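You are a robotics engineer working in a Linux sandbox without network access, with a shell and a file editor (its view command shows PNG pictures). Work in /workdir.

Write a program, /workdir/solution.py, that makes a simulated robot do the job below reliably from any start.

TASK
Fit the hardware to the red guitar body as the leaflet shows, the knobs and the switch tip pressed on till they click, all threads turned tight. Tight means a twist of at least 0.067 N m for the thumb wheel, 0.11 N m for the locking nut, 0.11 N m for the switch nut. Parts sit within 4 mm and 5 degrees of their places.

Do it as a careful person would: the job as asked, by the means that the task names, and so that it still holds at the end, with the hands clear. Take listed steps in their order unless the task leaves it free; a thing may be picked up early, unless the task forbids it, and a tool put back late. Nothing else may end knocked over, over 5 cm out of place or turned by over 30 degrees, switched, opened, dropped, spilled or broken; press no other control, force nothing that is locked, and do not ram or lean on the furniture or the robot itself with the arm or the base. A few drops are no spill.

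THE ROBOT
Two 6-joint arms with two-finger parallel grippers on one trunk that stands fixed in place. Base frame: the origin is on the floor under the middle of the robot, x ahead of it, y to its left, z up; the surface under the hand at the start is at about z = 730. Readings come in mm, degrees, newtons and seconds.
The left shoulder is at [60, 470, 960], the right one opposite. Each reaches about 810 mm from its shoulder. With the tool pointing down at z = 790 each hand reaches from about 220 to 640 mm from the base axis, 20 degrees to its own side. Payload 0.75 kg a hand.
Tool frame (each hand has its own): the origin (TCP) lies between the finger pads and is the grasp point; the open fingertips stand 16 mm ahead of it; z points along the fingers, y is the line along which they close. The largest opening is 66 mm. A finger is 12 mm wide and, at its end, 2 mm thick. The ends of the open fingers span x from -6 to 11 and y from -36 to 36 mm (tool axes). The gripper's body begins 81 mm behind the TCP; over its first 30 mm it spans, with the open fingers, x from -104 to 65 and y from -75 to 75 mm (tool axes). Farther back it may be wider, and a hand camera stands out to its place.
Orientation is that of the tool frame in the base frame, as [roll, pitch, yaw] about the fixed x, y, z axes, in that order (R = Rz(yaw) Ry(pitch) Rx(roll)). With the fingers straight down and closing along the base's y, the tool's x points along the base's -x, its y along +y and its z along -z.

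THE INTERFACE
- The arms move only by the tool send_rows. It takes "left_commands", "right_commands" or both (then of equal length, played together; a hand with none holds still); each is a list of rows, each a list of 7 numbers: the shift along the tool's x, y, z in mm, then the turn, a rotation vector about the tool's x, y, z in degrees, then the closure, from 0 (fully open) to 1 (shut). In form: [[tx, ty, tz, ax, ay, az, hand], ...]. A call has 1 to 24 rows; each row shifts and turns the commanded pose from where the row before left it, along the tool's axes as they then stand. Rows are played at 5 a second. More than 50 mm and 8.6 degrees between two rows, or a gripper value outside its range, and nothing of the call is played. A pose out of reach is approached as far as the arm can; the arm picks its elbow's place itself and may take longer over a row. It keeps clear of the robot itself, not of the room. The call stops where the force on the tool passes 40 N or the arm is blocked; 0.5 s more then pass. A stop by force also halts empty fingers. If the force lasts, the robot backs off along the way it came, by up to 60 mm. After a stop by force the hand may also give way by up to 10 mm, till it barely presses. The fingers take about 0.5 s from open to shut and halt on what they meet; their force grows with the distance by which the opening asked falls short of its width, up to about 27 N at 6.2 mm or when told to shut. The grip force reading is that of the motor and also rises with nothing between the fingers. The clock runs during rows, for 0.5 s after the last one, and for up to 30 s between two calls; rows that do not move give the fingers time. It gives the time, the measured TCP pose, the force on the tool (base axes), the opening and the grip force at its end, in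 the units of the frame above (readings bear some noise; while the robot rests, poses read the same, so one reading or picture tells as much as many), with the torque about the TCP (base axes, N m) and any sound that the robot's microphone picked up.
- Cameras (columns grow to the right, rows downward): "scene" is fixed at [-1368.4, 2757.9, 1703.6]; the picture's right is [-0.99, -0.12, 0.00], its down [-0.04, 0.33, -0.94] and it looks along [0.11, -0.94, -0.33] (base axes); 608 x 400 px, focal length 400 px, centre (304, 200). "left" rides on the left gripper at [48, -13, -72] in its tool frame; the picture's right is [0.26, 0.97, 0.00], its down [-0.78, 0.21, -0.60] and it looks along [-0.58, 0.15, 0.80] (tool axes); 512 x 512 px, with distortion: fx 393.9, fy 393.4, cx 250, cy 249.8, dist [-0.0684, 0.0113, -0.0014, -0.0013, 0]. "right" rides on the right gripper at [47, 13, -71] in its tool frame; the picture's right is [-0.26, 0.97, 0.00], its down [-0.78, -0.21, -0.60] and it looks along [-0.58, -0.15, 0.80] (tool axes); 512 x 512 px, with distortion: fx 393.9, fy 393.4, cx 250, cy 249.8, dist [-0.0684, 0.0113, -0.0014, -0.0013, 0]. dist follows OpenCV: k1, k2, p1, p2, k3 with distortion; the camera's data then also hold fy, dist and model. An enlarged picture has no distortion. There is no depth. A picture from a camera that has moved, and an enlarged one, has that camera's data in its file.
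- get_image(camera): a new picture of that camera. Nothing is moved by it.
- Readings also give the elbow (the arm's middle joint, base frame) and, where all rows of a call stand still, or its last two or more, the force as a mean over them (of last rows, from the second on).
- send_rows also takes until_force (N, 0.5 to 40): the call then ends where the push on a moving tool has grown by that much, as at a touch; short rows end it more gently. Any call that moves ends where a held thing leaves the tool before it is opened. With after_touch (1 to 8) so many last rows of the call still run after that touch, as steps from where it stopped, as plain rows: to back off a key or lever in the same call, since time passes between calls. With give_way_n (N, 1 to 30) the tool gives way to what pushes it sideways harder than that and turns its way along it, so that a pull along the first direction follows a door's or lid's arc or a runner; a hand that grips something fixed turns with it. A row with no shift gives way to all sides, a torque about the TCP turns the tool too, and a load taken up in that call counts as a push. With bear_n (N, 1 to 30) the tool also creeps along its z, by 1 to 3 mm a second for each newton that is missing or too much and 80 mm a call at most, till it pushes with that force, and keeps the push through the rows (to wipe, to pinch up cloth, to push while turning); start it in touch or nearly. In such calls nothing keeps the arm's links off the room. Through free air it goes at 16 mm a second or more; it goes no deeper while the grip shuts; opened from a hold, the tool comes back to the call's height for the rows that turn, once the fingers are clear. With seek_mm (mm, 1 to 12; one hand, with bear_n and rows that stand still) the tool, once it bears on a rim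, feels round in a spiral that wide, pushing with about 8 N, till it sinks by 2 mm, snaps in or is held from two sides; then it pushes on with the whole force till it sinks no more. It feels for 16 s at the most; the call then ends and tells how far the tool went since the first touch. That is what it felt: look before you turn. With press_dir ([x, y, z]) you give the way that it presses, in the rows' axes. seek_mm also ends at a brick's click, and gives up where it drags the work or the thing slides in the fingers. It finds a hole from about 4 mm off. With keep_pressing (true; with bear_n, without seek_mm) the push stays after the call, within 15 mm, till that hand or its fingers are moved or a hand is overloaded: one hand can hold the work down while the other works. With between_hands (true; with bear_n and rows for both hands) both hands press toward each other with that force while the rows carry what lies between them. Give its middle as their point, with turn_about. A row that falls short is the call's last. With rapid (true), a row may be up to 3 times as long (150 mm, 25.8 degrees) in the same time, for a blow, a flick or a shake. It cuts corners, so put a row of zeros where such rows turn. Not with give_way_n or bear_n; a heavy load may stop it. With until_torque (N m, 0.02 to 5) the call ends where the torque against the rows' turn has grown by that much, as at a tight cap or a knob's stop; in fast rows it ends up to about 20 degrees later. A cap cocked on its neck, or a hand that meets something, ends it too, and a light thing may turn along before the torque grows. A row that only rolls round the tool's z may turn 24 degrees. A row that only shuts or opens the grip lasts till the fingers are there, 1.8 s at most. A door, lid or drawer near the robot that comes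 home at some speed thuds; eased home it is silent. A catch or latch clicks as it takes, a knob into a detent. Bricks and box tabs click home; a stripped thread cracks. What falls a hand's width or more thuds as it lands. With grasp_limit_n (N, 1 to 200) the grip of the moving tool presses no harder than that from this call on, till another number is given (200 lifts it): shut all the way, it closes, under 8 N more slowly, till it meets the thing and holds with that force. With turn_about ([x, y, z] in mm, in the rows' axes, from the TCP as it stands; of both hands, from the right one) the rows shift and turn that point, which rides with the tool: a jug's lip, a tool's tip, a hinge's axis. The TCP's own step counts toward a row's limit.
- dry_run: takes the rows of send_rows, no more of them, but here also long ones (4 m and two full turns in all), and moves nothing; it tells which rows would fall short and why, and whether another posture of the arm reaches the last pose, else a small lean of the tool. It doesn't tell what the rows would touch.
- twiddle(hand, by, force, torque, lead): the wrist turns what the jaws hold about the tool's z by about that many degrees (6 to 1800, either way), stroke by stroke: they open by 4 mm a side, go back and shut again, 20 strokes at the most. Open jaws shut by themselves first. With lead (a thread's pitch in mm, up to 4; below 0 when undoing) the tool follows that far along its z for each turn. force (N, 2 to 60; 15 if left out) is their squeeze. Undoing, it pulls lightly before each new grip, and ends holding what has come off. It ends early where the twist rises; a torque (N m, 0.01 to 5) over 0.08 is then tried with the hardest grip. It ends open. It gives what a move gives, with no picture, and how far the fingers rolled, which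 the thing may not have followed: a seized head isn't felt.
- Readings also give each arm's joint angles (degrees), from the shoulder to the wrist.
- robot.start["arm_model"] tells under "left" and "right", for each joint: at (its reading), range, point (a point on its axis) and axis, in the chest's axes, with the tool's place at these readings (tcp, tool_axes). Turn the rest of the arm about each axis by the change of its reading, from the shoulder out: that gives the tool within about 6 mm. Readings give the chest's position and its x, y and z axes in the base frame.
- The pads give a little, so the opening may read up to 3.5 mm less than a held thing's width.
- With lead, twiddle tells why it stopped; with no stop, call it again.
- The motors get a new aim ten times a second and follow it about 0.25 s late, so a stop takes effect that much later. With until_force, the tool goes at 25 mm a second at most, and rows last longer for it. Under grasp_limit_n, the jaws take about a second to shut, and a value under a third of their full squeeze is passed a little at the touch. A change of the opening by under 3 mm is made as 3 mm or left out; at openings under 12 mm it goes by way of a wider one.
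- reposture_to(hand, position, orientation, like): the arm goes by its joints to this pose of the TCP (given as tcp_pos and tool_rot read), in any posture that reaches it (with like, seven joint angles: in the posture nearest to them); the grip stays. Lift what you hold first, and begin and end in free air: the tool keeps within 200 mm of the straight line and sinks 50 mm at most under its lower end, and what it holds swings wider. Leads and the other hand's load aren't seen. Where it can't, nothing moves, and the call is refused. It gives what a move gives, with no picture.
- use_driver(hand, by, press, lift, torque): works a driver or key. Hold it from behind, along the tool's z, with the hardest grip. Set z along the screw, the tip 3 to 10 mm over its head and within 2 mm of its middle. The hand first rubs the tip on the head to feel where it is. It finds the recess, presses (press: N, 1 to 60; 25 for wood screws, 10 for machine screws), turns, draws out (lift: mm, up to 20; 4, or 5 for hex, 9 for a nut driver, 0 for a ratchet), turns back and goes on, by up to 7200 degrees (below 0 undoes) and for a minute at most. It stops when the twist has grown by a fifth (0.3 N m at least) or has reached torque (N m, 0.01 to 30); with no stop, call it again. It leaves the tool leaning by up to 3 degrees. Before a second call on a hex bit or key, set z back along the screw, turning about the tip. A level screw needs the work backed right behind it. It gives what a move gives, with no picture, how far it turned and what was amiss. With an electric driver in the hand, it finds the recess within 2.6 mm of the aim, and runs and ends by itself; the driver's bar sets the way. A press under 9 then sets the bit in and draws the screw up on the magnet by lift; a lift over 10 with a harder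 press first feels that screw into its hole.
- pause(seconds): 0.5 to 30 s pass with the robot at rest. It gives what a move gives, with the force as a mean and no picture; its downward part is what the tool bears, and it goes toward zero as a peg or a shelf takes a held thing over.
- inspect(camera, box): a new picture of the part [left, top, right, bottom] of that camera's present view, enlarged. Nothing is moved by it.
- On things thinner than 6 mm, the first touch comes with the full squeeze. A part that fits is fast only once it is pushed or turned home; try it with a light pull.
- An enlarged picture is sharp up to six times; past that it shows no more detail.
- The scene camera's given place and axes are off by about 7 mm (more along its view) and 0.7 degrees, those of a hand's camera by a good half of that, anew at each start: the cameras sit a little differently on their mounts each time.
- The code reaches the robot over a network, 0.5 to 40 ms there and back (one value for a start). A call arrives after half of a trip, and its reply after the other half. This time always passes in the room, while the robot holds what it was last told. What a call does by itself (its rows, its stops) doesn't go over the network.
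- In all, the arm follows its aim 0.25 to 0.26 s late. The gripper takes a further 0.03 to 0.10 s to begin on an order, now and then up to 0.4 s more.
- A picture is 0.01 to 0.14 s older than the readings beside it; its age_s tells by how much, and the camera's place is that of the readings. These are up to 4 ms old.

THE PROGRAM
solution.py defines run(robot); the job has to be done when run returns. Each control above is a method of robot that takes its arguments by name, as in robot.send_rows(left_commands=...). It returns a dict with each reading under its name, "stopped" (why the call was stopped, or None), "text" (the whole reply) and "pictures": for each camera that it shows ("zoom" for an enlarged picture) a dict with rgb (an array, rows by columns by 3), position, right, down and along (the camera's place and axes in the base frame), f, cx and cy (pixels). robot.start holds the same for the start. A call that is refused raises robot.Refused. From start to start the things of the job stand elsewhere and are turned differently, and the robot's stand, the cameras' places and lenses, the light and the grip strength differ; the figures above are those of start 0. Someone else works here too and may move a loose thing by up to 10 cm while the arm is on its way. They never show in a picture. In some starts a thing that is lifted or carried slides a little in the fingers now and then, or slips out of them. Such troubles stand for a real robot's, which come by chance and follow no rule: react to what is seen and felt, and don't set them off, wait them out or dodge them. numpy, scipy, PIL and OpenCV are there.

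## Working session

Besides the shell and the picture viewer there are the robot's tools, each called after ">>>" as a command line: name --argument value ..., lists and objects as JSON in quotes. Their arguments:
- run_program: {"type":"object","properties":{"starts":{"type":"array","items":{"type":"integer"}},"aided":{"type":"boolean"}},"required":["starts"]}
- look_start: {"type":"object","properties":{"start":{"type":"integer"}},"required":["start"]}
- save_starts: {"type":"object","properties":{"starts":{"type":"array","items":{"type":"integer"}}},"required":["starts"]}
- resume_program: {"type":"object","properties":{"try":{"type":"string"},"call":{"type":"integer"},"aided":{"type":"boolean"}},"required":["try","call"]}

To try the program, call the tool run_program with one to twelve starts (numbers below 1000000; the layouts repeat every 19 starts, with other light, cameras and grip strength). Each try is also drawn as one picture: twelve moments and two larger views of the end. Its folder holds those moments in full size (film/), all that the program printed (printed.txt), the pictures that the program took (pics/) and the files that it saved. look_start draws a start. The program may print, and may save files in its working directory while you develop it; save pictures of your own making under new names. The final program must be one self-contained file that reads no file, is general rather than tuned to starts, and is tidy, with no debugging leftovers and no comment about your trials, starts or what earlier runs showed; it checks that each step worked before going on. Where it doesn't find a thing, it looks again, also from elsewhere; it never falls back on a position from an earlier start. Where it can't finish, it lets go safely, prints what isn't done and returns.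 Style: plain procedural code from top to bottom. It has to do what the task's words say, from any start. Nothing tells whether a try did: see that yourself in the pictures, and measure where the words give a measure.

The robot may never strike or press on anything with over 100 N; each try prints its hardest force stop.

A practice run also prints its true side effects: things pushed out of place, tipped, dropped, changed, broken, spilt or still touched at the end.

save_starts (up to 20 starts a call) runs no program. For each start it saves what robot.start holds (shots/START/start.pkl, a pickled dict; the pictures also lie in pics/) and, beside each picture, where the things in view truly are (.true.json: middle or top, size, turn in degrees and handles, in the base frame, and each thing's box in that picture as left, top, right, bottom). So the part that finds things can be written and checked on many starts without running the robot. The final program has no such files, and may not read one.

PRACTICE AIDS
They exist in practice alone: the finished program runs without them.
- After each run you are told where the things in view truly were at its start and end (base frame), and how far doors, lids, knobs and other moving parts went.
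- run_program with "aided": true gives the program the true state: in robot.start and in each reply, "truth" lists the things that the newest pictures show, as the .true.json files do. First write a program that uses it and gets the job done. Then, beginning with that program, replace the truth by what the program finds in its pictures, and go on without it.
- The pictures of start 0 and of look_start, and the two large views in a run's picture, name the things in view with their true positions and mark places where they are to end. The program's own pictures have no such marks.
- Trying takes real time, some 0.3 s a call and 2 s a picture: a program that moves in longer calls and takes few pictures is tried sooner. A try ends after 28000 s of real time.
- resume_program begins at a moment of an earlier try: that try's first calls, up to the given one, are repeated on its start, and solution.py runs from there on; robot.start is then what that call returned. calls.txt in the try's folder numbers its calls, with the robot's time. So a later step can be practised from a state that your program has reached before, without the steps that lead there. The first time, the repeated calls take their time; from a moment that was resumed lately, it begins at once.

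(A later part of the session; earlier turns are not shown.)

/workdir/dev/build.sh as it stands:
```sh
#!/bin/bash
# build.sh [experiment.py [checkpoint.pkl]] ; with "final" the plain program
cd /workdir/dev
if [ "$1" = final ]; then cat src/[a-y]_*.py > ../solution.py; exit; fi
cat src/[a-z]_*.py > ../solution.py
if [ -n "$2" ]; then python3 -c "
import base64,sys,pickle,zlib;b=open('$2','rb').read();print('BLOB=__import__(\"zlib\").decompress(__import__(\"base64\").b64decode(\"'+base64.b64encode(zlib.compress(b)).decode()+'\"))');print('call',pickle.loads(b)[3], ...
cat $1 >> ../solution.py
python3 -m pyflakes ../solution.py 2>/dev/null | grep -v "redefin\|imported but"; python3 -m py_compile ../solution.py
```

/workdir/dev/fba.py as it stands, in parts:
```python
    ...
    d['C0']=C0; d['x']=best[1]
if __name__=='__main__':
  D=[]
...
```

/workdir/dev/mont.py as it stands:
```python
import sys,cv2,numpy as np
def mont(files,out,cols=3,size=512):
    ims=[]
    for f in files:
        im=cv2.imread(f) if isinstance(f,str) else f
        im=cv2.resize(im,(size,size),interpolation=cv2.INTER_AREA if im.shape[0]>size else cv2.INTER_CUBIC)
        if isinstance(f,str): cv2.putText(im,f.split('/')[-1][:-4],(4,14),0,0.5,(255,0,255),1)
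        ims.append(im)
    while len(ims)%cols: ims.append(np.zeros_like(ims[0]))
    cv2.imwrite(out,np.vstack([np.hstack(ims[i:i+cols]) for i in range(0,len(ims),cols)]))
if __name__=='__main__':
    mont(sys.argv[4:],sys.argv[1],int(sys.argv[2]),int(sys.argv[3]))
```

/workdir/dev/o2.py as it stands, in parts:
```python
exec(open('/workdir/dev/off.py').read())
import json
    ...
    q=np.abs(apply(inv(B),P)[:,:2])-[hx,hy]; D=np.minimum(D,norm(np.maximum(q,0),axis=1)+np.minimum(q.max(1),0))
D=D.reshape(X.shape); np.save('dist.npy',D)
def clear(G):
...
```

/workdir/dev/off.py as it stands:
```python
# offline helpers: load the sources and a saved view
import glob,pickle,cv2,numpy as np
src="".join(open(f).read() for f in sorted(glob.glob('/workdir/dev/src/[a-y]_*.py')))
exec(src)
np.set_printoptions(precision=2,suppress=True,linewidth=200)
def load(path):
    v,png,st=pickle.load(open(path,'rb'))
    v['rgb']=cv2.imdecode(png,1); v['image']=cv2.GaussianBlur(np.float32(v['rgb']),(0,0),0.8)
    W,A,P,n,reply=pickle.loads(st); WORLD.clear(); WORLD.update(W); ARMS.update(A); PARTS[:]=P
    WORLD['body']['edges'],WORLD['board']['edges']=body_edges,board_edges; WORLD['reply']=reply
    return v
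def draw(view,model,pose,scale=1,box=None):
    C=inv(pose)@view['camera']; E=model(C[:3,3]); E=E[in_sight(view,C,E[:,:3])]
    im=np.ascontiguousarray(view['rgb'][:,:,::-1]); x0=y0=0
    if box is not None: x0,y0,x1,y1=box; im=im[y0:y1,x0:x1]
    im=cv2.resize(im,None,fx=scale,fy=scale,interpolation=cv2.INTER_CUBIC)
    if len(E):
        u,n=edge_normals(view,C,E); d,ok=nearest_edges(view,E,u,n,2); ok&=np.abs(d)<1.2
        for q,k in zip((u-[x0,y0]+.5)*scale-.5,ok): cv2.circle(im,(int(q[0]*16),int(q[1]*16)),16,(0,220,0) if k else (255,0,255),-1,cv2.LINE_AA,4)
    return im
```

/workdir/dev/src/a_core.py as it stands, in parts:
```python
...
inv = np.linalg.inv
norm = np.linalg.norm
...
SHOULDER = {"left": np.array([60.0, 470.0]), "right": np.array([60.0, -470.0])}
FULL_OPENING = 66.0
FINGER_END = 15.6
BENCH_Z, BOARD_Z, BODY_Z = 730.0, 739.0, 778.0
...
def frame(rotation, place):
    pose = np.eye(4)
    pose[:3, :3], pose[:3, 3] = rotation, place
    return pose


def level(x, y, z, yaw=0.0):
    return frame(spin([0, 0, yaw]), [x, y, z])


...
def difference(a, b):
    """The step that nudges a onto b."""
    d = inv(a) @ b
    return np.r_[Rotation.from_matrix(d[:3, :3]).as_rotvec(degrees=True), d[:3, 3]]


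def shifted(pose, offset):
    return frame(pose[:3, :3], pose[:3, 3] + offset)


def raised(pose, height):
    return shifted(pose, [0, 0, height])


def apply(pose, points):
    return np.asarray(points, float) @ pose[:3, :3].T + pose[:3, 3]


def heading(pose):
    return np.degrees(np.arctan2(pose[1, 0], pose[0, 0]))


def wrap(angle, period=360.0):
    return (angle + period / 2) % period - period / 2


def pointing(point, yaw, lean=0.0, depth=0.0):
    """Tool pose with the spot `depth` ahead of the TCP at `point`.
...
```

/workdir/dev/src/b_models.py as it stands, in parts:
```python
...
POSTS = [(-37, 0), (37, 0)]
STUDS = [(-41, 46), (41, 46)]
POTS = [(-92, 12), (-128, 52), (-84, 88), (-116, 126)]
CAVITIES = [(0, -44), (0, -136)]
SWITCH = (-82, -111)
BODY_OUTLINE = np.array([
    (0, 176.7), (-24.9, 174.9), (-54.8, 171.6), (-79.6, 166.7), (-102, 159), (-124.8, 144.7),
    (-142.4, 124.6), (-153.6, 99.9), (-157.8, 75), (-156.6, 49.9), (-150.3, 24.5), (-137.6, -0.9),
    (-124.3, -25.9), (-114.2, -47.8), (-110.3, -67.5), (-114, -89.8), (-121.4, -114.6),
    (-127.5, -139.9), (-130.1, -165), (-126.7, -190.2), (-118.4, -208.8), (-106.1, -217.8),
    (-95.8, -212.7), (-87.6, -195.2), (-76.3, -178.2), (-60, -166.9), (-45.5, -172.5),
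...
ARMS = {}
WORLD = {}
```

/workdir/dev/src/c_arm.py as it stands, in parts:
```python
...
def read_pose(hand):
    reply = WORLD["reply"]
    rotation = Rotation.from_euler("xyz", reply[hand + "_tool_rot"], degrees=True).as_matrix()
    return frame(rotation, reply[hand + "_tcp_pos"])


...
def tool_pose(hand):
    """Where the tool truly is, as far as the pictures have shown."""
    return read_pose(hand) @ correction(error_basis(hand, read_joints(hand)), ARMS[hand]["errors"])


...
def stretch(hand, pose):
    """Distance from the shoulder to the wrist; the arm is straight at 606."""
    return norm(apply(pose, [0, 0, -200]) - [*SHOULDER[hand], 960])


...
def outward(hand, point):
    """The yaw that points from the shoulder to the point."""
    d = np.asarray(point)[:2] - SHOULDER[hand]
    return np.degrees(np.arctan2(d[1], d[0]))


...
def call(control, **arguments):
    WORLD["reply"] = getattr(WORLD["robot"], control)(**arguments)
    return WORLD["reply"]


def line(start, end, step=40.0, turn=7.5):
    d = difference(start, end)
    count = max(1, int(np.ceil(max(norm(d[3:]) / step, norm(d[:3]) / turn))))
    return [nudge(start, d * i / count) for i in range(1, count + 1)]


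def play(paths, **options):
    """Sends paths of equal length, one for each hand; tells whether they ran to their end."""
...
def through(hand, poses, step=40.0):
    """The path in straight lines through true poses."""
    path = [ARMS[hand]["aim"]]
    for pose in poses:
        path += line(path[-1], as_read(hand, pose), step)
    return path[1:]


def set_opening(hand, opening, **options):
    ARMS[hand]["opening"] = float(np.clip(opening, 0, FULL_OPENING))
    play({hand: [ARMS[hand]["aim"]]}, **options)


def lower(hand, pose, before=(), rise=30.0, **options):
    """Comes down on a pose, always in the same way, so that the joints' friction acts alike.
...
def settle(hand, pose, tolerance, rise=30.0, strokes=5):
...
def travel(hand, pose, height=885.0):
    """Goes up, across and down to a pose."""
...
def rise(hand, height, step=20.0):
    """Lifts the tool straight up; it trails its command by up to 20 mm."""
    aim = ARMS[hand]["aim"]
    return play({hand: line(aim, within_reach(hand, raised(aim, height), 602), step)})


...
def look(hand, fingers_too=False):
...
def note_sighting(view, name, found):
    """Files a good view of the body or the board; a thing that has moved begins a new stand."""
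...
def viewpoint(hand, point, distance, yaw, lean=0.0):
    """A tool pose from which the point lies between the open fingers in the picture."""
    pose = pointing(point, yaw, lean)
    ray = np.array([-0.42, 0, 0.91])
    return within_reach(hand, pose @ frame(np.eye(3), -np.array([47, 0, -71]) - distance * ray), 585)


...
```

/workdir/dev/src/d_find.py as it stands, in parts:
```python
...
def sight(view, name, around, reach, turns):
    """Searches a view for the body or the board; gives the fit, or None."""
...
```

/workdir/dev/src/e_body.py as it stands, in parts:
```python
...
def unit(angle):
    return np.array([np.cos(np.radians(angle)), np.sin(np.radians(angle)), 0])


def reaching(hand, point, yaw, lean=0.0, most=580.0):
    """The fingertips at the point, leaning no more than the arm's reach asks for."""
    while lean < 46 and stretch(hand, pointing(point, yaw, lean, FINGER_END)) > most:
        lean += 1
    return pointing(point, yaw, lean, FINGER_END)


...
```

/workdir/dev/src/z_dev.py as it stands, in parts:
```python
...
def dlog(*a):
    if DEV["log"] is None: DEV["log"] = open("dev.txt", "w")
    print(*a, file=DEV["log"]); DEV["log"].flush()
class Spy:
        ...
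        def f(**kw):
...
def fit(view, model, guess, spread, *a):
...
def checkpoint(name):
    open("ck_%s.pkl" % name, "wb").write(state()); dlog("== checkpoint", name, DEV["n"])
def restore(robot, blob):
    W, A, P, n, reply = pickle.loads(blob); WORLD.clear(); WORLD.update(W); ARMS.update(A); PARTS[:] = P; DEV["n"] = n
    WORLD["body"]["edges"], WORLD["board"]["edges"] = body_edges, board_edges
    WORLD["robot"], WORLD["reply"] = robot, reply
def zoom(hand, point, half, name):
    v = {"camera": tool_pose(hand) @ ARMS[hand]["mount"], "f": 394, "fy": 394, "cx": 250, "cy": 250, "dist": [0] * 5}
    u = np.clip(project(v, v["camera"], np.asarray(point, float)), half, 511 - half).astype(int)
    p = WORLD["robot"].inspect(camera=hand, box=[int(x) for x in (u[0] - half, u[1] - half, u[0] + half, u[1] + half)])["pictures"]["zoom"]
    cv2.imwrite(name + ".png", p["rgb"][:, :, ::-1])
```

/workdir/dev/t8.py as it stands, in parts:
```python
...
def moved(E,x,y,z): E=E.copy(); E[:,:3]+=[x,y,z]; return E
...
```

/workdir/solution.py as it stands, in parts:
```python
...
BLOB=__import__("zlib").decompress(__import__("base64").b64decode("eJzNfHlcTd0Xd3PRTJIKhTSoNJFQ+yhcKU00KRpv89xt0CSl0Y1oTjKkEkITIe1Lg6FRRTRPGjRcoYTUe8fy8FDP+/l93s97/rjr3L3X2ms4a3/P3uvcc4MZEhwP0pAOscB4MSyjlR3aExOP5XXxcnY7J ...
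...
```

```bash
cd /workdir; cut -c1-200 runs/016_start3/dev.txt
```

```text
#40 66s   r [515.4, 43.1, 829.5] F[2.6, 0.7, 2.2] Mz0.09 o29.9/0.2  
#41 68s   r [514.6, 45.0, 804.1] F[-2.8, -2.8, 2.8] Mz0.14 o29.9/0.1  
#42 69s   r [515.8, 44.6, 804.3] F[-4.5, -4.8, 4.3] Mz0.04 o5.2/31.2  
#43 71s   r [505.6, 42.0, 804.3] F[14.4, 4.7, -0.6] Mz-0.13 o5.2/30.9  
       [11.27  0.25 -0.41] [ 3.59 -1.33  4.51] lag [-48.95  31.88   0.42]
#44 72s   r [486.3, 34.5, 803.7] F[18.7, 8.0, 0.1] Mz-0.01 o5.2/30.6  
       [13.68 -4.87 -1.13] [ 3.71 -1.24  5.21] lag [-59.34  36.4    1.23]
#45 74s   r [403.1, 65.8, 797.8] F[5.4, 7.2, 2.7] Mz0.01 o0.0/24.4 stopped in row 3 (right hand): the held thing left the tool; the commanded pose is now the measured one {'stopped in row 3 (right han
#46 75s   r [402.8, 65.5, 798.0] F[-3.3, -3.7, 0.3] Mz0.02 o0.0/23.9  
#47 76s   r [402.5, 65.0, 798.4] F[-6.5, -9.5, 0.6] Mz-0.01 o29.9/0.1  
#48 77s   r [400.3, 63.1, 851.4] F[1.0, 2.8, -5.0] Mz-0.02 o29.9/0.1  
#49 80s   r [378.3, -53.5, 931.2] F[0.8, 1.2, 2.4] Mz-0.04 o66.1/0.1  
    f0050_1 body 358 1.00 [-0.11  0.01  0.18 -3.43 -0.67  0.68] [524.55  -3.21 778.68] 6.2
    f0050_2 body 375 0.27 [ 0.61 -1.8  -0.52  8.95  0.5  -1.36] [516.43  -4.32 776.64] 5.5
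    f0050_3 body 362 0.13 [-0.66  0.19 -3.33 11.13  0.26  0.  ] [507.95  87.94 778.  ] 8.7
BODY [524.55  -3.21 778.67] 6.2 [-0.    0.11 57.3 ]
#51 83s   r [396.0, -183.3, 825.2] F[-0.2, 1.0, 2.6] Mz-0.09 o0.0/24.5  
#52 85s   r [395.5, -186.2, 776.1] F[-1.3, -0.5, 2.6] Mz-0.09 o0.0/24.4  
#53 87s   r [443.6, -226.8, 768.1] F[-13.2, -5.0, 4.6] Mz0.1 o0.0/24.3  
       [ 12.9  -37.45  -9.25] [ 0.26  1.79 -1.44] lag [15.35  0.52  9.31]
#54 89s   r [457.3, -225.6, 768.6] F[2.0, 2.6, -0.2] Mz-0.01 o0.0/0.1 stopped in row 3 (right hand): the force on the tool passed its limit at 40 N (the readings are from after the stop); the commande
#55 90s   r [457.2, -225.6, 768.6] F[2.4, 2.1, -0.5] Mz-0.01 o0.0/0.0  {'stops so far': '1, the hardest at 40 N'}
#56 91s   r [436.1, -234.4, 841.5] F[0.8, 0.5, -4.7] Mz0.07 o0.0/0.0  {'stops so far': '1, the hardest at 40 N'}
#57 94s   r [418.4, -99.7, 928.1] F[0.4, 1.5, 4.2] Mz-0.03 o66.1/0.1  {'stops so far': '1, the hardest at 40 N'}
    f0058_4 body 394 0.99 [-0.14  0.06  0.52 -2.5  -1.46  0.3 ] [540.63   5.98 778.3 ] 11.7
    f0058_5 body 394 0.99 [-0.13  0.06 -5.47 10.11 -1.7   0.3 ] [540.64   5.99 778.3 ] 11.7
    f0058_6 body 360 0.16 [ 2.81 -1.64  1.63 -4.72  1.99  2.39] [558.03   8.2  780.39] 6.8
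BODY [540.63   5.98 778.3 ] 11.7 [ 0.04  0.15 57.3 ]
== checkpoint half 58
#59 98s   r [496.2, 33.0, 833.3] F[1.1, 0.8, 3.2] Mz0.19 o29.9/0.0  {'stops so far': '1, the hardest at 40 N'}
#60 100s   r [494.9, 32.3, 800.3] F[-5.7, -4.7, 3.5] Mz0.16 o29.9/0.0  {'stops so far': '1, the hardest at 40 N'}
#61 101s   r [497.4, 33.6, 805.5] F[-6.4, -4.5, 3.2] Mz0.16 o29.9/0.0  {'stops so far': '1, the hardest at 40 N'}
#62 102s   r [497.1, 33.7, 804.9] F[-5.4, -5.4, 4.0] Mz0.12 o5.2/31.0  {'stops so far': '1, the hardest at 40 N'}
#63 104s   r [486.3, 28.3, 805.9] F[19.4, 14.3, 0.0] Mz-0.18 o5.2/31.1  {'stops so far': '1, the hardest at 40 N'}
       [9.07 4.26 0.55] [ 3.19 -1.28  3.21] lag [-31.05  14.39  -0.55]
#64 105s   r [464.2, 16.0, 806.1] F[18.6, 13.9, -1.2] Mz-0.22 o5.2/30.7  {'stops so far': '1, the hardest at 40 N'}
       [7.33 1.17 0.6 ] [ 2.98 -1.06  3.16] lag [-35.81  15.22  -0.83]
#65 106s   r [444.4, 4.8, 805.7] F[21.4, 14.7, 0.3] Mz-0.14 o5.2/30.9  {'stops so far': '1, the hardest at 40 N'}
       [ 7.57 -0.11  0.68] [ 3.07 -1.36  3.32] lag [-40.52  15.25  -1.13]
#66 108s   r [422.5, -7.8, 805.0] F[19.6, 12.1, 1.4] Mz-0.07 o3.2/31.1  {'stops so far': '1, the hardest at 40 N'}
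       [ 5.56 -2.4   0.86] [ 2.48 -1.33  4.39] lag [-43.48  17.31  -1.53]
#67 109s   r [380.4, -9.1, 799.2] F[-7.3, -8.1, 0.8] Mz-0.03 o0.0/24.4 stopped in row 3 (right hand): the held thing left the tool; the commanded pose is now the measured one {'stops so far': '1, the 
#68 110s   r [381.3, -9.9, 798.9] F[-6.1, -10.0, 1.0] Mz-0.04 o0.0/24.1  {'stops so far': '1, the hardest at 40 N'}
#69 111s   r [381.8, -10.1, 798.9] F[-5.5, -7.9, 0.1] Mz0.01 o29.9/0.1  {'stops so far': '1, the hardest at 40 N'}
#70 112s   r [379.5, -13.3, 851.3] F[2.6, 1.5, -5.2] Mz0.01 o29.9/0.1  {'stops so far': '1, the hardest at 40 N'}
#71 115s   r [379.2, -93.9, 929.7] F[0.0, 1.0, 2.7] Mz0.03 o66.1/0.0  {'stops so far': '1, the hardest at 40 N'}
    f0072_7 body 443 0.97 [-0.04  0.04 -2.42 -3.11 -2.07  0.53] [471.63 -27.83 778.53] 27.6
    f0072_8 body 420 0.30 [-0.71 -3.32 -3.2   6.05 -1.31 -1.63] [467.14 -30.65 776.37] 29.8
    f0072_9 body 443 0.95 [ -0.05   0.01  -2.43 -12.02  -2.45   0.42] [471.72 -27.8  778.42] 27.6
BODY [471.63 -27.83 778.53] 27.6 [ 0.02  0.05 57.3 ]
== checkpoint station 72
```

```bash
cd /workdir/dev; cat > x4.py <<'E'
def rel(h, tag):
    v = look(h); f = fit(v, body_edges, WORLD["body"]["pose"], [2, 2, 6, 15, 15, 8], (16, 12, 9, 7, 5, 3, 2, 2))
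    if f["share"] < .6: f = sight(v, "body", WORLD["body"]["pose"], 40, range(-9, 10, 3)) or f
    if f["share"] > .6: WORLD["body"]["pose"] = level(*f["pose"][:2, 3], BODY_Z, heading(f["pose"]))
    dlog(tag, "stud in tool", apply(inv(v["tool"]) @ f["pose"], [*STUDS[0], 15]), "lag", (ARMS[h]["aim"] - read_pose(h))[:3, 3], difference(ARMS[h]["aim"], read_pose(h))[:3])
def run(robot):
    restore(Spy(robot), BLOB)
    h = "right"; G = WORLD["body"]["pose"]
    p = apply(G, [*STUDS[0], 7]) + 9 * unit(55)
    P = reaching(h, p, 55) @ frame(np.eye(3), [-3, 0, 0])
    ARMS[h]["opening"] = 30
    travel(h, raised(P, 30)); settle(h, P, 1.5); rel(h, "open")
    set_opening(h, 0); rel(h, "shut"); zoom(h, p, 100, "z1")
    for i in range(12):
        if not play({h: line(ARMS[h]["aim"], shifted(ARMS[h]["aim"], 8 * unit(220)), 4)}): break
        rel(h, "pull%d" % i)
        if i == 4: call("pause", seconds=5); rel(h, "waited"); zoom(h, apply(tool_pose(h), [0, 0, 10]), 100, "z2")
E
./build.sh x4.py ../runs/013_start3/ck_cal.pkl
```

```text
call 39
```

>>> resume_program --try "013_start3" --call 39

```text
start 3: the program ran to its end; ended at 94 s after 34 calls; force stops 0; side effects: gb body is still touched; picture: runs/017_start3/film.png
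truly, at the start (base frame, mm): open-coil pickup middle [412.0, 274.0, 742.0], turned -54.0 degrees; pickup ring middle [602.0, -418.0, 749.0], turned -107.0 degrees; covered pickup middle [470.0, 378.0, 742.0], turned -70.0 degrees; pickup ring middle [574.0, -514.0, 749.0], turned -107.0 degrees; guitar bridge middle [620.0, 243.0, 736.0], turned -80.0 degrees; tailpiece middle [582.0, 336.0, 737.0], turned -125.0 degrees; switch washer middle [522.0, -373.0, 748.0], turned -107.0 degrees; thumb wheel middle [468.0, -342.0, 749.0], turned -107.0 degrees; locking nut middle [436.0, -450.0, 746.0], turned -107.0 degrees; thumb wheel middle [452.0, -396.0, 749.0], turned -107.0 degrees; locking nut middle [420.0, -504.0, 746.0], turned -107.0 degrees; volume knob middle [411.0, -325.0, 747.0], turned -107.0 degrees; volume knob middle [379.0, -433.0, 747.0], turned -107.0 degrees; tone knob middle [395.0, -379.0, 747.0], turned -107.0 degrees; tone knob middle [363.0, -486.0, 747.0], turned -107.0 degrees; switch nut middle [502.0, -440.0, 751.0], turned -107.0 degrees
truly, at the end (base frame, mm): open-coil pickup middle [412.0, 274.0, 742.0], turned -54.0 degrees; covered pickup middle [470.0, 378.0, 742.0], turned -70.0 degrees; guitar bridge middle [620.0, 243.0, 736.0], turned -80.0 degrees; tailpiece middle [582.0, 336.0, 737.0], turned -125.0 degrees; guitar body middle [516.0, -75.0, 770.0], turned -75.0 degrees; valve middle [453.0, 475.0, 779.0], turned -90.0 degrees; valve holder middle [453.0, 475.0, 739.0], turned -90.0 degrees; leaflet middle [833.0, -44.0, 863.0], turned -89.0 degrees; scrap tray middle [583.0, 460.0, 746.0], turned -90.0 degrees; burnt valve middle [486.0, 644.0, 833.0], turned -90.0 degrees; valve cage middle [486.0, 690.0, 855.0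], turned -90.0 degrees; valve middle [486.0, 702.0, 833.0], turned -90.0 degrees; parts board middle [502.0, -440.0, 740.0], turned -107.0 degrees
```

```bash
cd /workdir; cut -c1-160 runs/017_start3/dev.txt; cd dev; python3 mont.py ../pics/m1.png 2 512 ../runs/017_start3/z1.png ../runs/017_start3/z2.png
```

```text
#40 66s   r [518.7, 51.9, 829.0] F[1.5, 0.0, 2.7] Mz0.02 o29.9/0.2  
#41 68s   r [517.5, 54.2, 801.1] F[1.0, 1.0, 2.8] Mz0.05 o29.9/0.1  
#42 69s   r [519.6, 52.4, 800.2] F[1.2, 2.0, 1.2] Mz0.03 o29.9/0.1  
    f0043_1 body 119 0.77 [ 0.02 -0.1   0.03 -0.47 -0.16  0.01] [554.56   5.24 778.09] 0.2
open stud in tool [5.4  1.13 2.23] lag [0. 0. 0.] [-0.  0.  0.]
#44 70s   r [518.8, 53.3, 798.8] F[0.2, -0.3, 3.5] Mz0.01 o11.3/30.9  
    f0045_2 body 99 0.79 [-0.1  -0.15 -0.    0.2   0.37  0.36] [554.77   5.61 778.36] 0.2
shut stud in tool [4.39 0.04 1.  ] lag [ 0.8 -0.9  1.4] [ 0.03 -0.11 -0.24]
#47 71s   r [516.3, 50.8, 799.5] F[17.0, 18.2, 0.0] Mz0.07 o11.3/31.6  
    f0048_3 body 101 0.73 [-0.07 -0.27  0.4  -2.12 -2.06  1.08] [552.65   3.54 779.08] 0.6
pull0 stud in tool [ 4.33 -0.06  1.06] lag [-2.83 -3.54  0.7 ] [ 0.35 -1.01 -0.46]
#49 72s   r [510.6, 45.5, 799.4] F[17.8, 19.1, 0.2] Mz0.15 o11.3/31.3  
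    f0050_4 body 137 0.19 [-0.32  0.05  0.2   2.29  1.44 -4.13] [554.93   5.   773.87] 0.8
    f0050_5 body 110 0.16 [-0.65  1.66 -3.23  1.13 -2.22 -2.84] [531.61   3.81 775.16] 6.3
    f0050_6 body 106 0.24 [ 0.31 -1.59  0.86  5.98 -0.24 -3.97] [573.99 -35.55 774.03] 10.4
    f0050_7 body 64 0.31 [ 3.38  1.96  0.64 -3.81 -1.52 -1.69] [519.34 -28.7  776.31] 7.3
pull1 stud in tool [-0.74 -2.77 11.12] lag [-3.26 -3.38  0.8 ] [ 0.43 -1.02 -0.62]
#51 74s   r [505.5, 40.9, 802.3] F[17.0, 19.5, -1.0] Mz0.0 o5.2/31.0  
    f0052_8 body 137 0.12 [-3.9   2.19  2.91 -5.37 -0.18  1.88] [547.29   3.3  779.88] 3.4
    f0052_9 body 86 0.19 [-1.13 -0.78 -0.79 -4.27 -0.71  4.03] [573.84 -32.4  782.03] 5.8
    f0052_10 body 109 0.08 [ 0.76 -0.26  3.37 -0.3   4.76  1.49] [579.41  -1.5  779.49] 9.9
    f0052_11 body 104 0.13 [  0.78   3.78  -0.21 -12.3   -3.99   9.85] [508.72  -5.26 787.85] 9.4
pull2 stud in tool [-1.07  1.56  9.12] lag [-4.29 -3.93 -2.1 ] [ 0.42 -1.31 -0.21]
#53 76s   r [500.8, 36.0, 802.6] F[16.3, 18.5, 0.2] Mz0.05 o5.2/30.9  
    f0054_12 body 126 0.18 [ 0.92  0.91  3.02 -3.    3.3   1.67] [549.62   6.81 779.67] 3.6
    f0054_13 body 105 0.16 [-0.42 -0.74 -0.18 -5.63 -2.39  5.28] [512.58  -7.6  783.28] 9.4
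    f0054_14 body 107 0.18 [ 1.73 -1.09  1.67  0.54  0.99  1.68] [568.09  14.68 779.68] 2.2
    f0054_15 body 79 0.16 [-1.43 -1.4  -3.58 -4.45 -5.96  5.7 ] [587.46  -8.8  783.7 ] -12.0
pull3 stud in tool [-10.23   0.06  13.  ] lag [-5.71 -4.17 -2.4 ] [ 0.42 -1.41 -0.21]
#55 77s   r [495.0, 30.2, 802.6] F[16.0, 18.4, -0.7] Mz0.08 o5.2/30.7  
    f0056_16 body 102 0.20 [-0.49 -1.83  2.27 -2.38  0.82  4.22] [550.27   4.34 782.22] 2.8
    f0056_17 body 151 0.17 [ 0.42 -0.86 -3.19  0.12  0.29  0.58] [572.82  -5.96 778.58] 6.4
    f0056_18 body 115 0.11 [-0.08  0.04 -0.04  2.38 -0.23 -1.47] [517.67  -9.16 776.53] 9.5
    f0056_19 body 79 0.15 [-2.11 -0.93 -2.59 -4.69 -4.66  5.23] [582.46 -12.54 783.23] -11.0
pull4 stud in tool [-15.59  -2.65  17.73] lag [-6.04 -3.51 -2.4 ] [ 0.54 -1.4  -0.05]
#57 83s pause {'seconds': 5} r [494.5, 29.8, 802.6] F[13.1, 15.5, -2.3] Mz0.02 o5.2/30.7  
    f0058_20 body 108 0.13 [ 0.84 -0.9   1.44 -1.83  0.86  3.69] [550.82   4.39 781.69] 2.0
    f0058_21 body 152 0.18 [ 0.36 -1.13 -3.71  1.49  0.61  0.11] [574.12  -5.41 778.11] 5.8
    f0058_22 body 112 0.13 [ 0.82 -0.78  0.94 -0.04 -1.01  0.06] [512.91 -10.36 778.06] 10.5
    f0058_23 body 85 0.15 [-1.68 -2.34 -1.8  -4.7  -4.12  5.89] [582.52 -12.   783.89] -10.2
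waited stud in tool [-17.68  -3.83  17.78] lag [-5.54 -3.11 -2.4 ] [ 0.48 -1.4  -0.13]
#60 85s   r [489.2, 25.0, 802.7] F[15.4, 16.6, -0.9] Mz0.07 o5.2/30.7  
    f0061_24 body 100 0.11 [-0.1  -0.55  3.16 -3.88 -0.03  4.26] [548.78   3.47 782.26] 3.7
    f0061_25 body 134 0.13 [ 1.46 -0.17  0.23 -3.89  0.17  2.13] [563.94 -11.79 780.13] 9.8
    f0061_26 body 102 0.15 [ 0.25 -1.82  0.97 -3.37 -1.81  2.67] [509.79 -14.2  780.67] 10.5
    f0061_27 body 101 0.15 [ 1.18  1.23 -0.94  4.39  5.24 -6.43] [589.4   19.15 771.57] -0.4
pull5 stud in tool [-20.43  -3.96  19.94] lag [-6.37 -3.45 -2.5 ] [ 0.48 -1.5  -0.12]
#62 86s   r [483.8, 19.3, 802.7] F[15.5, 16.6, 0.1] Mz0.06 o5.2/31.0  
    f0063_28 body 104 0.12 [-2.19 -0.93 -0.37 -1.84 -2.8   2.56] [550.84   0.72 780.56] 0.2
    f0063_29 body 144 0.14 [ 2.12 -0.93  0.5  -2.59  0.96  2.74] [557.64 -15.87 780.74] 10.1
    f0063_30 body 40 0.23 [ 0.27  0.96 -3.29 -5.72 -2.27  3.85] [586.74   2.22 781.85] -8.7
    f0063_31 body 101 0.16 [ 2.61 -3.06  0.45  3.33 -0.31  2.76] [561.29 -26.34 780.76] 7.0
pull6 stud in tool [-26.9   -8.69  29.38] lag [-7.1 -2.9 -2.5] [ 0.64 -1.5  -0.04]
#64 88s   r [478.4, 13.9, 802.6] F[15.2, 15.5, -0.9] Mz0.07 o5.2/31.2  
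    f0065_32 body 95 0.21 [ 1.58 -0.33  3.57  2.75  4.93 -2.47] [555.35   8.49 775.53] 4.1
    f0065_33 body 82 0.17 [ 1.68 -0.7   4.42  3.38  2.75 -1.12] [586.33   1.25 776.88] -1.0
    f0065_34 body 123 0.16 [ 1.39  0.51 -0.3   0.28  1.15 -1.93] [540.63 -10.44 776.07] -2.7
    f0065_35 body 71 0.24 [-0.06 -0.71  1.81 -5.87 -3.2   1.13] [584.05 -15.89 779.13] -6.6
pull7 stud in tool [-35.32  -9.14  37.58] lag [-7.83 -2.64 -2.4 ] [ 0.64 -1.5  -0.04]
#66 89s   r [472.7, 8.5, 802.6] F[15.8, 16.3, -0.8] Mz0.08 o5.2/31.3  
    f0067_36 body 96 0.16 [ 3.15 -4.97  0.29  2.08 -0.96  4.5 ] [554.74   2.6  782.5 ] 0.7
    f0067_37 body 95 0.25 [-0.05  0.93 -2.32 -3.61 -3.06 -3.58] [564.05 -26.51 774.42] -7.8
    f0067_38 body 109 0.17 [ 1.02 -0.77  0.42  0.6   1.17  1.46] [538.48 -12.96 779.46] -2.0
    f0067_39 body 112 0.22 [ 0.34  0.25 -0.43  1.9   3.25 -3.61] [560.11  -3.47 774.39] -8.9
pull8 stud in tool [-42.31 -13.56  36.64] lag [-8.26 -2.38 -2.4 ] [ 0.64 -1.4  -0.05]
#68 91s   r [467.2, 3.0, 802.5] F[15.0, 16.5, -1.0] Mz0.11 o5.2/30.9  
    f0069_40 body 92 0.17 [ 0.24 -1.34  1.9  -0.15  0.64  2.36] [552.5    4.18 780.36] 2.5
    f0069_41 body 137 0.22 [ 0.95  2.41  0.35  1.62  2.12 -5.96] [524.54 -34.53 772.04] 3.9
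    f0069_42 body 85 0.13 [ 2.13  1.35  0.48  0.91  0.82 -2.99] [556.55 -33.26 775.01] -7.9
    f0069_43 body 119 0.13 [ 0.14  0.52  2.07  0.23  1.43 -0.39] [530.67 -17.76 777.61] -0.4
pull9 stud in tool [-46.97 -12.11  42.28] lag [-8.88 -2.02 -2.3 ] [ 0.74 -1.4  -0.04]
#70 92s   r [461.9, -2.1, 802.3] F[15.9, 15.0, -1.8] Mz0.04 o5.2/30.9  
    f0071_44 body 88 0.16 [-0.69 -0.3   1.53 -5.82 -3.33  1.67] [546.86   0.16 779.67] 2.1
    f0071_45 body 107 0.13 [ 0.25 -0.46  0.15 -0.08  0.64  1.55] [525.32 -21.09 779.55] 0.7
    f0071_46 body 111 0.20 [ 0.78  0.05 -1.27 -4.51 -3.86  0.51] [545.86 -37.65 778.51] -3.7
    f0071_47 body 59 0.17 [-0.12  0.01  0.52 -1.56 -5.01  1.75] [576.1  -23.65 779.75] -1.9
pull10 stud in tool [-47.83 -11.43  43.54] lag [-9.71 -2.07 -2.1 ] [ 0.74 -1.4  -0.04]
#72 94s   r [456.6, -7.3, 802.5] F[13.9, 16.5, -2.5] Mz0.11 o5.2/30.6  
    f0073_48 body 133 0.14 [  0.29   0.14  11.29  13.11  -0.38 -10.29] [565.76   3.29 767.71] 11.9
    f0073_49 body 64 0.30 [ 1.46 -0.78 -6.72 10.08 -4.1  -7.19] [603.22 -24.53 770.81] -3.2
    f0073_50 body 128 0.15 [-0.17  2.67  1.25  1.29 -0.11 -3.85] [521.72 -24.38 774.15] 1.8
    f0073_51 body 92 0.24 [-0.21  0.91 -2.52 -2.87 -4.51 -0.56] [544.99 -40.89 777.44] -5.0
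pull11 stud in tool [-49.24 -25.35  58.77] lag [-10.54  -2.01  -2.3 ] [ 0.86 -1.6   0.12]
```

```bash
cd /workdir/dev; cat > o3.py <<'E'
exec(open('/workdir/dev/off.py').read().replace("exec(src)","dlog=print;exec(src)"))
from scipy.optimize import differential_evolution
D=np.load('dist.npy'); xs=np.arange(100,800,2.); D=np.minimum(D,(728-xs)[:,None])
OUT=BODY_OUTLINE; C=np.array([2,-14.]); c=133
def R(t): t=np.radians(t); return np.array([[np.cos(t),-np.sin(t)],[np.sin(t),np.cos(t)]])
def clear(s):
    p=OUT@R(s[2]).T+s[:2]; return D[np.clip(((p[:,0]-100)/2).astype(int),0,349),np.clip(((p[:,1]+400)/2).astype(int),0,349)].min()
def stroke(s,hand,spot,ang,length,n=6):
    s=np.array(s,float); v=unit(ang)[:2]*length/n; worst=1e9; tang=0; far=0; gd=[]
    for _ in range(n):
        r=R(s[2])@(np.array(spot)-C); cen=s[:2]+R(s[2])@C; rp=np.array([-r[1],r[0]])
        f=np.linalg.solve(np.eye(2)+np.outer(rp,rp)/c**2,v); w=rp@f/c**2
        F=15*f/np.hypot(norm(f),w*c); o=outward(hand,cen+r); tang=max(tang,abs(F@unit(o+90)[:2])); far=max(far,norm(cen+r-SHOULDER[hand]))
        gd.append(wrap(np.degrees(np.arctan2(f[1],f[0]))-s[2]))
        s[2]+=np.degrees(w); s[:2]=cen+f-R(s[2])@C; worst=min(worst,clear(s))
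    return s,worst,tang,far,(gd[0],gd[-1])
if __name__=='__main__':
  spots=np.array(POSTS+STUDS+POTS+CAVITIES+[SWITCH])
  for seq in ([('left',STUDS[0],160),('right',STUDS[0],215),('right',(43,-136),35),('right',STUDS[0],225)],[('left',STUDS[0],160),('right',(43,-136),35),('right',STUDS[0],225)],[('right',STUDS[0],215),('right',(43,-136),35),('right',STUDS[0],225)]):
    def go(x,pr=False):
        s=np.array([557,5,0.]); cost=0
        for (h,sp,a0),(a,l) in zip(seq,x.reshape(-1,2)):
            s,w,t,far,gd=stroke(s,h,sp,a0+a,l); cost+=max(0,20-w)*3+max(0,t-6)*15+l*.02
            if pr: print(h,sp,round(a0+a),round(l),'->',s,'clear %.0f tang %.1f far %.0f'%(w,t,far),np.round(gd))
        r=norm(spots@R(s[2]).T+s[:2]-SHOULDER['right'],axis=1)
        if pr: print(r.round())
        return cost+max(r.max(),552)+max(0,28-clear(s))
    x=differential_evolution(go,[(-40,40),(0,260)]*len(seq),seed=1,maxiter=60,popsize=10,tol=1e-4).x; print(go(x,True))
E
time python3 o3.py
```

```text
left (-41, 46) 166 58 -> [506.09  23.62   6.43] clear 20 tang 5.9 far 619 [159. 154.]
right (-41, 46) 215 100 -> [435.09 -18.57  24.08] clear 17 tang 5.9 far 668 [-153. -172.]
right (43, -136) 52 87 -> [458.05  15.11  42.65] clear 20 tang 4.6 far 652 [37.  8.]
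right (-41, 46) 223 125 -> [365.89 -51.37  59.24] clear 21 tang 5.6 far 596 [172. 158.]
[482. 555. 475. 557. 426. 388. 434. 408. 524. 548. 463.]
579.4664325989171
left (-41, 46) 166 60 -> [503.73  24.35   6.73] clear 20 tang 6.0 far 619 [159. 154.]
right (43, -136) 15 0 -> [503.93  24.36   6.82] clear 20 tang 5.7 far 621 [-1. -2.]
right (-41, 46) 215 95 -> [436.45 -15.93  23.63] clear 21 tang 5.9 far 667 [-154. -171.]
[557. 623. 577. 648. 516. 510. 566. 567. 571. 542. 471.]
657.3989514116632
right (-41, 46) 195 166 -> [413.43 -15.66  25.41] clear 20 tang 10.7 far 692 [-171.  165.]
right (43, -136) 46 98 -> [449.41  14.11  46.15] clear 20 tang 1.9 far 651 [22. -9.]
right (-41, 46) 226 119 -> [365.79 -54.77  62.12] clear 26 tang 4.7 far 587 [173. 159.]
[479. 552. 470. 552. 423. 383. 426. 397. 524. 552. 467.]
633.7360257157136/workdir/dev/o3.py:13: RuntimeWarning: invalid value encountered in divide
  F=15*f/np.hypot(norm(f),w*c); o=outward(hand,cen+r); tang=max(tang,abs(F@unit(o+90)[:2])); far=max(far,norm(cen+r-SHOULDER[hand]))

real	0m21.520s
user	0m21.794s
sys	0m0.112s
```

```bash
cd /workdir; python3 - <<'E'
import json,glob
seen=set()
for f in sorted(glob.glob('shots/*/pics/*.true.json')+glob.glob('runs/*/pics/*.true.json')):
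    for t in json.load(open(f))['things']:
        if t['name'] not in ('open-coil pickup','covered pickup','guitar bridge','tailpiece','pickup ring','switch washer','thumb wheel','locking nut','volume knob','tone knob','switch nut','switch tip'):
            k=(t['name'],tuple(t['centre']))
            if k not in seen: seen.add(k); print(f[:14],{a:b for a,b in t.items() if a!='box'})
E
ls runs/016_start3; cd dev; python3 mont.py ../pics/m1.png 2 640 ../runs/016_start3/f0058_4.jpg ../runs/016_start3/f0072_7.jpg
```

```text
shots/16/pics/ {'name': 'parts board', 'centre': [443.0, -422.0, 740.0], 'size': [220.0, 300.0, 21.0], 'yaw': -107.0, 'tilt': 0, 'foot_top_z': [730.0, 751.0]}
shots/18/pics/ {'name': 'guitar body', 'centre': [557.0, -30.0, 770.0], 'size': [426.0, 314.0, 72.0], 'yaw': -90.0, 'tilt': 0, 'foot_top_z': [734.0, 806.0]}
calls.txt
ck_half.pkl
ck_station.pkl
dev.txt
f0050_1.jpg
f0050_2.jpg
f0050_3.jpg
f0058_4.jpg
f0058_5.jpg
f0058_6.jpg
f0072_7.jpg
f0072_8.jpg
f0072_9.jpg
film
film.png
pics
printed.txt
solution.py
v0050.pkl
v0058.pkl
v0072.pkl
```

View /workdir/pics/m1.png

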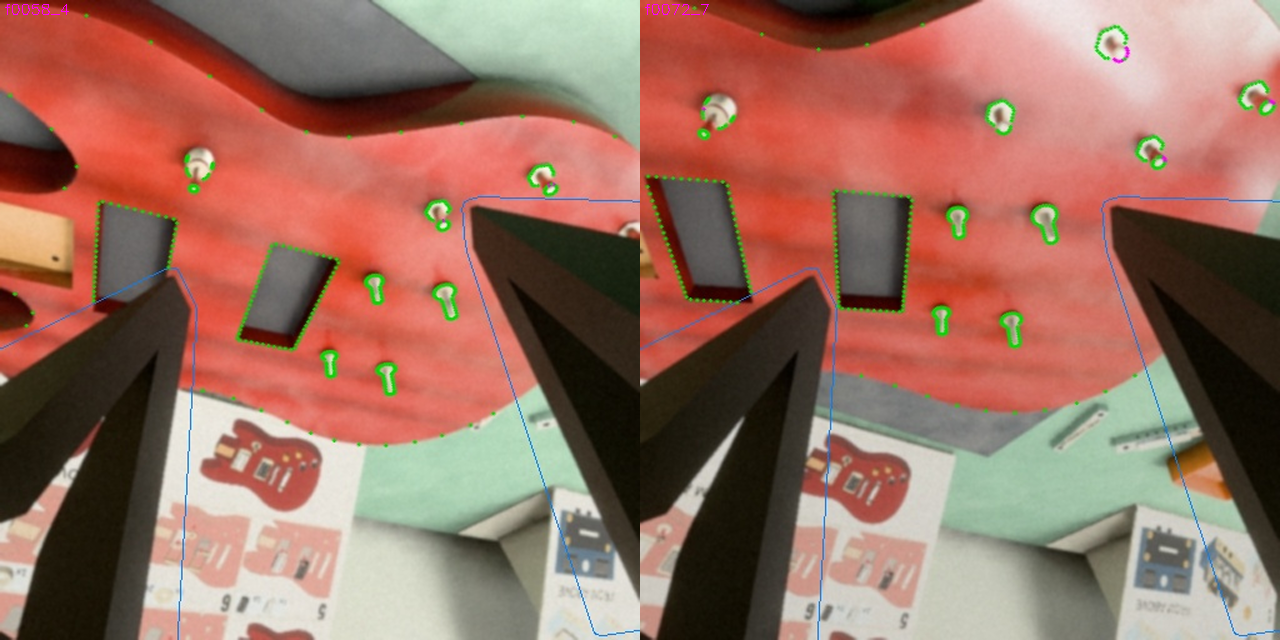

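```bash
cd /workdir/dev; cat > src/e_body.py <<'E'


# ------------------------------------------------------------------ sliding the body

def unit(angle):
    return np.array([np.cos(np.radians(angle)), np.sin(np.radians(angle)), 0])


def least_lean(hand, points, yaw, depth, lean=0.0, most=580.0):
    """The lean that the arm's reach asks for at these points."""
    while lean < 46 and max(stretch(hand, pointing(p, yaw, lean, depth)) for p in points) > most:
        lean += 1
    return lean


def look_at_body(hand, reach=60):
    """Finds the body anew after it has been moved."""
    body = WORLD["body"]
    body["stand"], body["tilt"] = None, 1.5
    around = level(*body["pose"][:2, 3], BODY_Z, heading(body["pose"]))
    for spot, distance, swing in (((-30, -10), 260, 0), ((-40, 30), 300, 35), ((-20, -40), 300, -35)):
        point = apply(around, [*spot, 0])
        travel(hand, viewpoint(hand, point, distance, outward(hand, point) + swing, 10))
        view = look(hand)
        found = sight(view, "body", around, reach, range(-30, 31, 3))
        if found:
            note_sighting(view, "body", found)
            return True
        reach = 130
    return False


def haul(hand, start, shift):
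    """Shifts the tool against the body's friction; the aim leads, as the arm gives way sideways."""
    count, lead, done = int(norm(shift) / 25) + 1, np.zeros(3), True
    for i in range(1, count + 1):
        pose = shifted(start, shift * i / count)
        side = unit(outward(hand, pose[:3, 3]) + 90)
        ahead = lead + 85 * (shift @ side) / norm(shift) * side
        done = play({hand: through(hand, [shifted(pose, ahead * min(1, 50 / norm(ahead)))], 7)})
        if not done:
            break
        lead += 0.5 * (pose - tool_pose(hand))[:3, 3] * [1, 1, 0.5]
        dlog("      ", (tool_pose(hand) - pose)[:3, 3], difference(pose, tool_pose(hand))[:3], "lag", (ARMS[hand]["aim"] - read_pose(hand))[:3, 3])
    play({hand: line(ARMS[hand]["aim"], read_pose(hand), 20)})
    return done


def drag(hand, goal):
    """Takes the near stud and draws it to its place in the goal pose."""
    start, end = (apply(pose, [*STUDS[0], 19.5]) for pose in (WORLD["body"]["pose"], goal))
    yaw = outward(hand, start)
    grip = pointing(start, yaw, least_lean(hand, [start], yaw, 3), 3) @ level(-2, 0, 0)
    ARMS[hand]["opening"] = 30
    travel(hand, raised(grip, 30))
    settle(hand, grip, 2.0)
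    set_opening(hand, 0)
    haul(hand, grip, (end - start) * [1, 1, 0])
    set_opening(hand, 30)
    WORLD["body"]["pose"] = shifted(goal, apply(tool_pose(hand), [2, 0, 3]) - end)
    rise(hand, 70)
    ARMS[hand]["opening"] = FULL_OPENING


def swing_neck(hand, goal):
    """Pushes the far wall of the neck cavity toward its place in the goal pose."""
    start, end = (apply(pose, [x, -127, -8]) for pose, x in ((WORLD["body"]["pose"], 28), (goal, 41)))
    yaw = heading(goal)
    grip = pointing(start, yaw, least_lean(hand, [start, end], yaw, FINGER_END, 22), FINGER_END)
    ARMS[hand]["opening"] = 0
    travel(hand, raised(grip, 30))
    settle(hand, raised(grip, 16), 2.0, 20)
    lower(hand, grip, rise=16)
    haul(hand, grip, (end - start) * [1, 1, 0])
    WORLD["body"]["pose"] = shifted(goal, apply(tool_pose(hand), [0, 0, FINGER_END]) - end)
    play({hand: line(ARMS[hand]["aim"], shifted(ARMS[hand]["aim"], -14 * unit(yaw)), 7)})
    rise(hand, 70)
    ARMS[hand]["opening"] = FULL_OPENING
E
cat > x3.py <<'E'
def say(): dlog("BODY", WORLD["body"]["pose"][:3, 3], "%.1f" % heading(WORLD["body"]["pose"]), WORLD["body"]["pose"][:3, 2] * 57.3)
def run(robot):
    restore(Spy(robot), BLOB)
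    drag("left", level(503, 24, BODY_Z, 6.5)); travel("left", pointing([290, 330, 940], 0))
    h = "right"; look_at_body(h); say()
    drag(h, level(435, -16, BODY_Z, 24)); look_at_body(h); say()
    swing_neck(h, level(459, 16, BODY_Z, 46)); look_at_body(h); say()
    checkpoint("half")
    drag(h, level(366, -55, BODY_Z, 62)); look_at_body(h); say()
    checkpoint("station")
E
./build.sh x3.py ../runs/013_start3/ck_cal.pkl
```

```text
call 39
```

>>> resume_program --try "013_start3" --call 39

```text
start 3: the program ran to its end; ended at 137 s after 47 calls; force stops 1, the hardest at 40 N; side effects: none; picture: runs/018_start3/film.png
truly, at the start (base frame, mm): open-coil pickup middle [412.0, 274.0, 742.0], turned -54.0 degrees; pickup ring middle [602.0, -418.0, 749.0], turned -107.0 degrees; covered pickup middle [470.0, 378.0, 742.0], turned -70.0 degrees; pickup ring middle [574.0, -514.0, 749.0], turned -107.0 degrees; guitar bridge middle [620.0, 243.0, 736.0], turned -80.0 degrees; tailpiece middle [582.0, 336.0, 737.0], turned -125.0 degrees; switch washer middle [522.0, -373.0, 748.0], turned -107.0 degrees; thumb wheel middle [468.0, -342.0, 749.0], turned -107.0 degrees; locking nut middle [436.0, -450.0, 746.0], turned -107.0 degrees; thumb wheel middle [452.0, -396.0, 749.0], turned -107.0 degrees; locking nut middle [420.0, -504.0, 746.0], turned -107.0 degrees; volume knob middle [411.0, -325.0, 747.0], turned -107.0 degrees; volume knob middle [379.0, -433.0, 747.0], turned -107.0 degrees; tone knob middle [395.0, -379.0, 747.0], turned -107.0 degrees; tone knob middle [363.0, -486.0, 747.0], turned -107.0 degrees; switch nut middle [502.0, -440.0, 751.0], turned -107.0 degrees
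truly, at the end (base frame, mm): open-coil pickup middle [412.0, 274.0, 742.0], turned -54.0 degrees; covered pickup middle [470.0, 378.0, 742.0], turned -70.0 degrees; guitar bridge middle [620.0, 243.0, 736.0], turned -80.0 degrees; tailpiece middle [582.0, 336.0, 737.0], turned -125.0 degrees; guitar body middle [474.0, -43.0, 770.0], turned -65.0 degrees; valve middle [453.0, 475.0, 779.0], turned -90.0 degrees; valve holder middle [453.0, 475.0, 739.0], turned -90.0 degrees; thumb nut middle [458.0, 602.0, 895.0], turned -90.0 degrees; thumb nut middle [514.0, 602.0, 895.0], turned -90.0 degrees; scrap tray middle [583.0, 460.0, 746.0], turned -90.0 degrees; burnt valve middle [486.0, 644.0, 833.0], turned -90.0 degrees; valve damper middle [486.0, 673.0, 873.0], turned -90.0 degrees; parts board middle [502.0, -440.0, 740.0], turned -107.0 degrees; valve cage middle [486.0, 690.0, 855.0], turned -90.0 degrees; valve middle [486.0, 702.0, 833.0], turned -90.0 degrees
```

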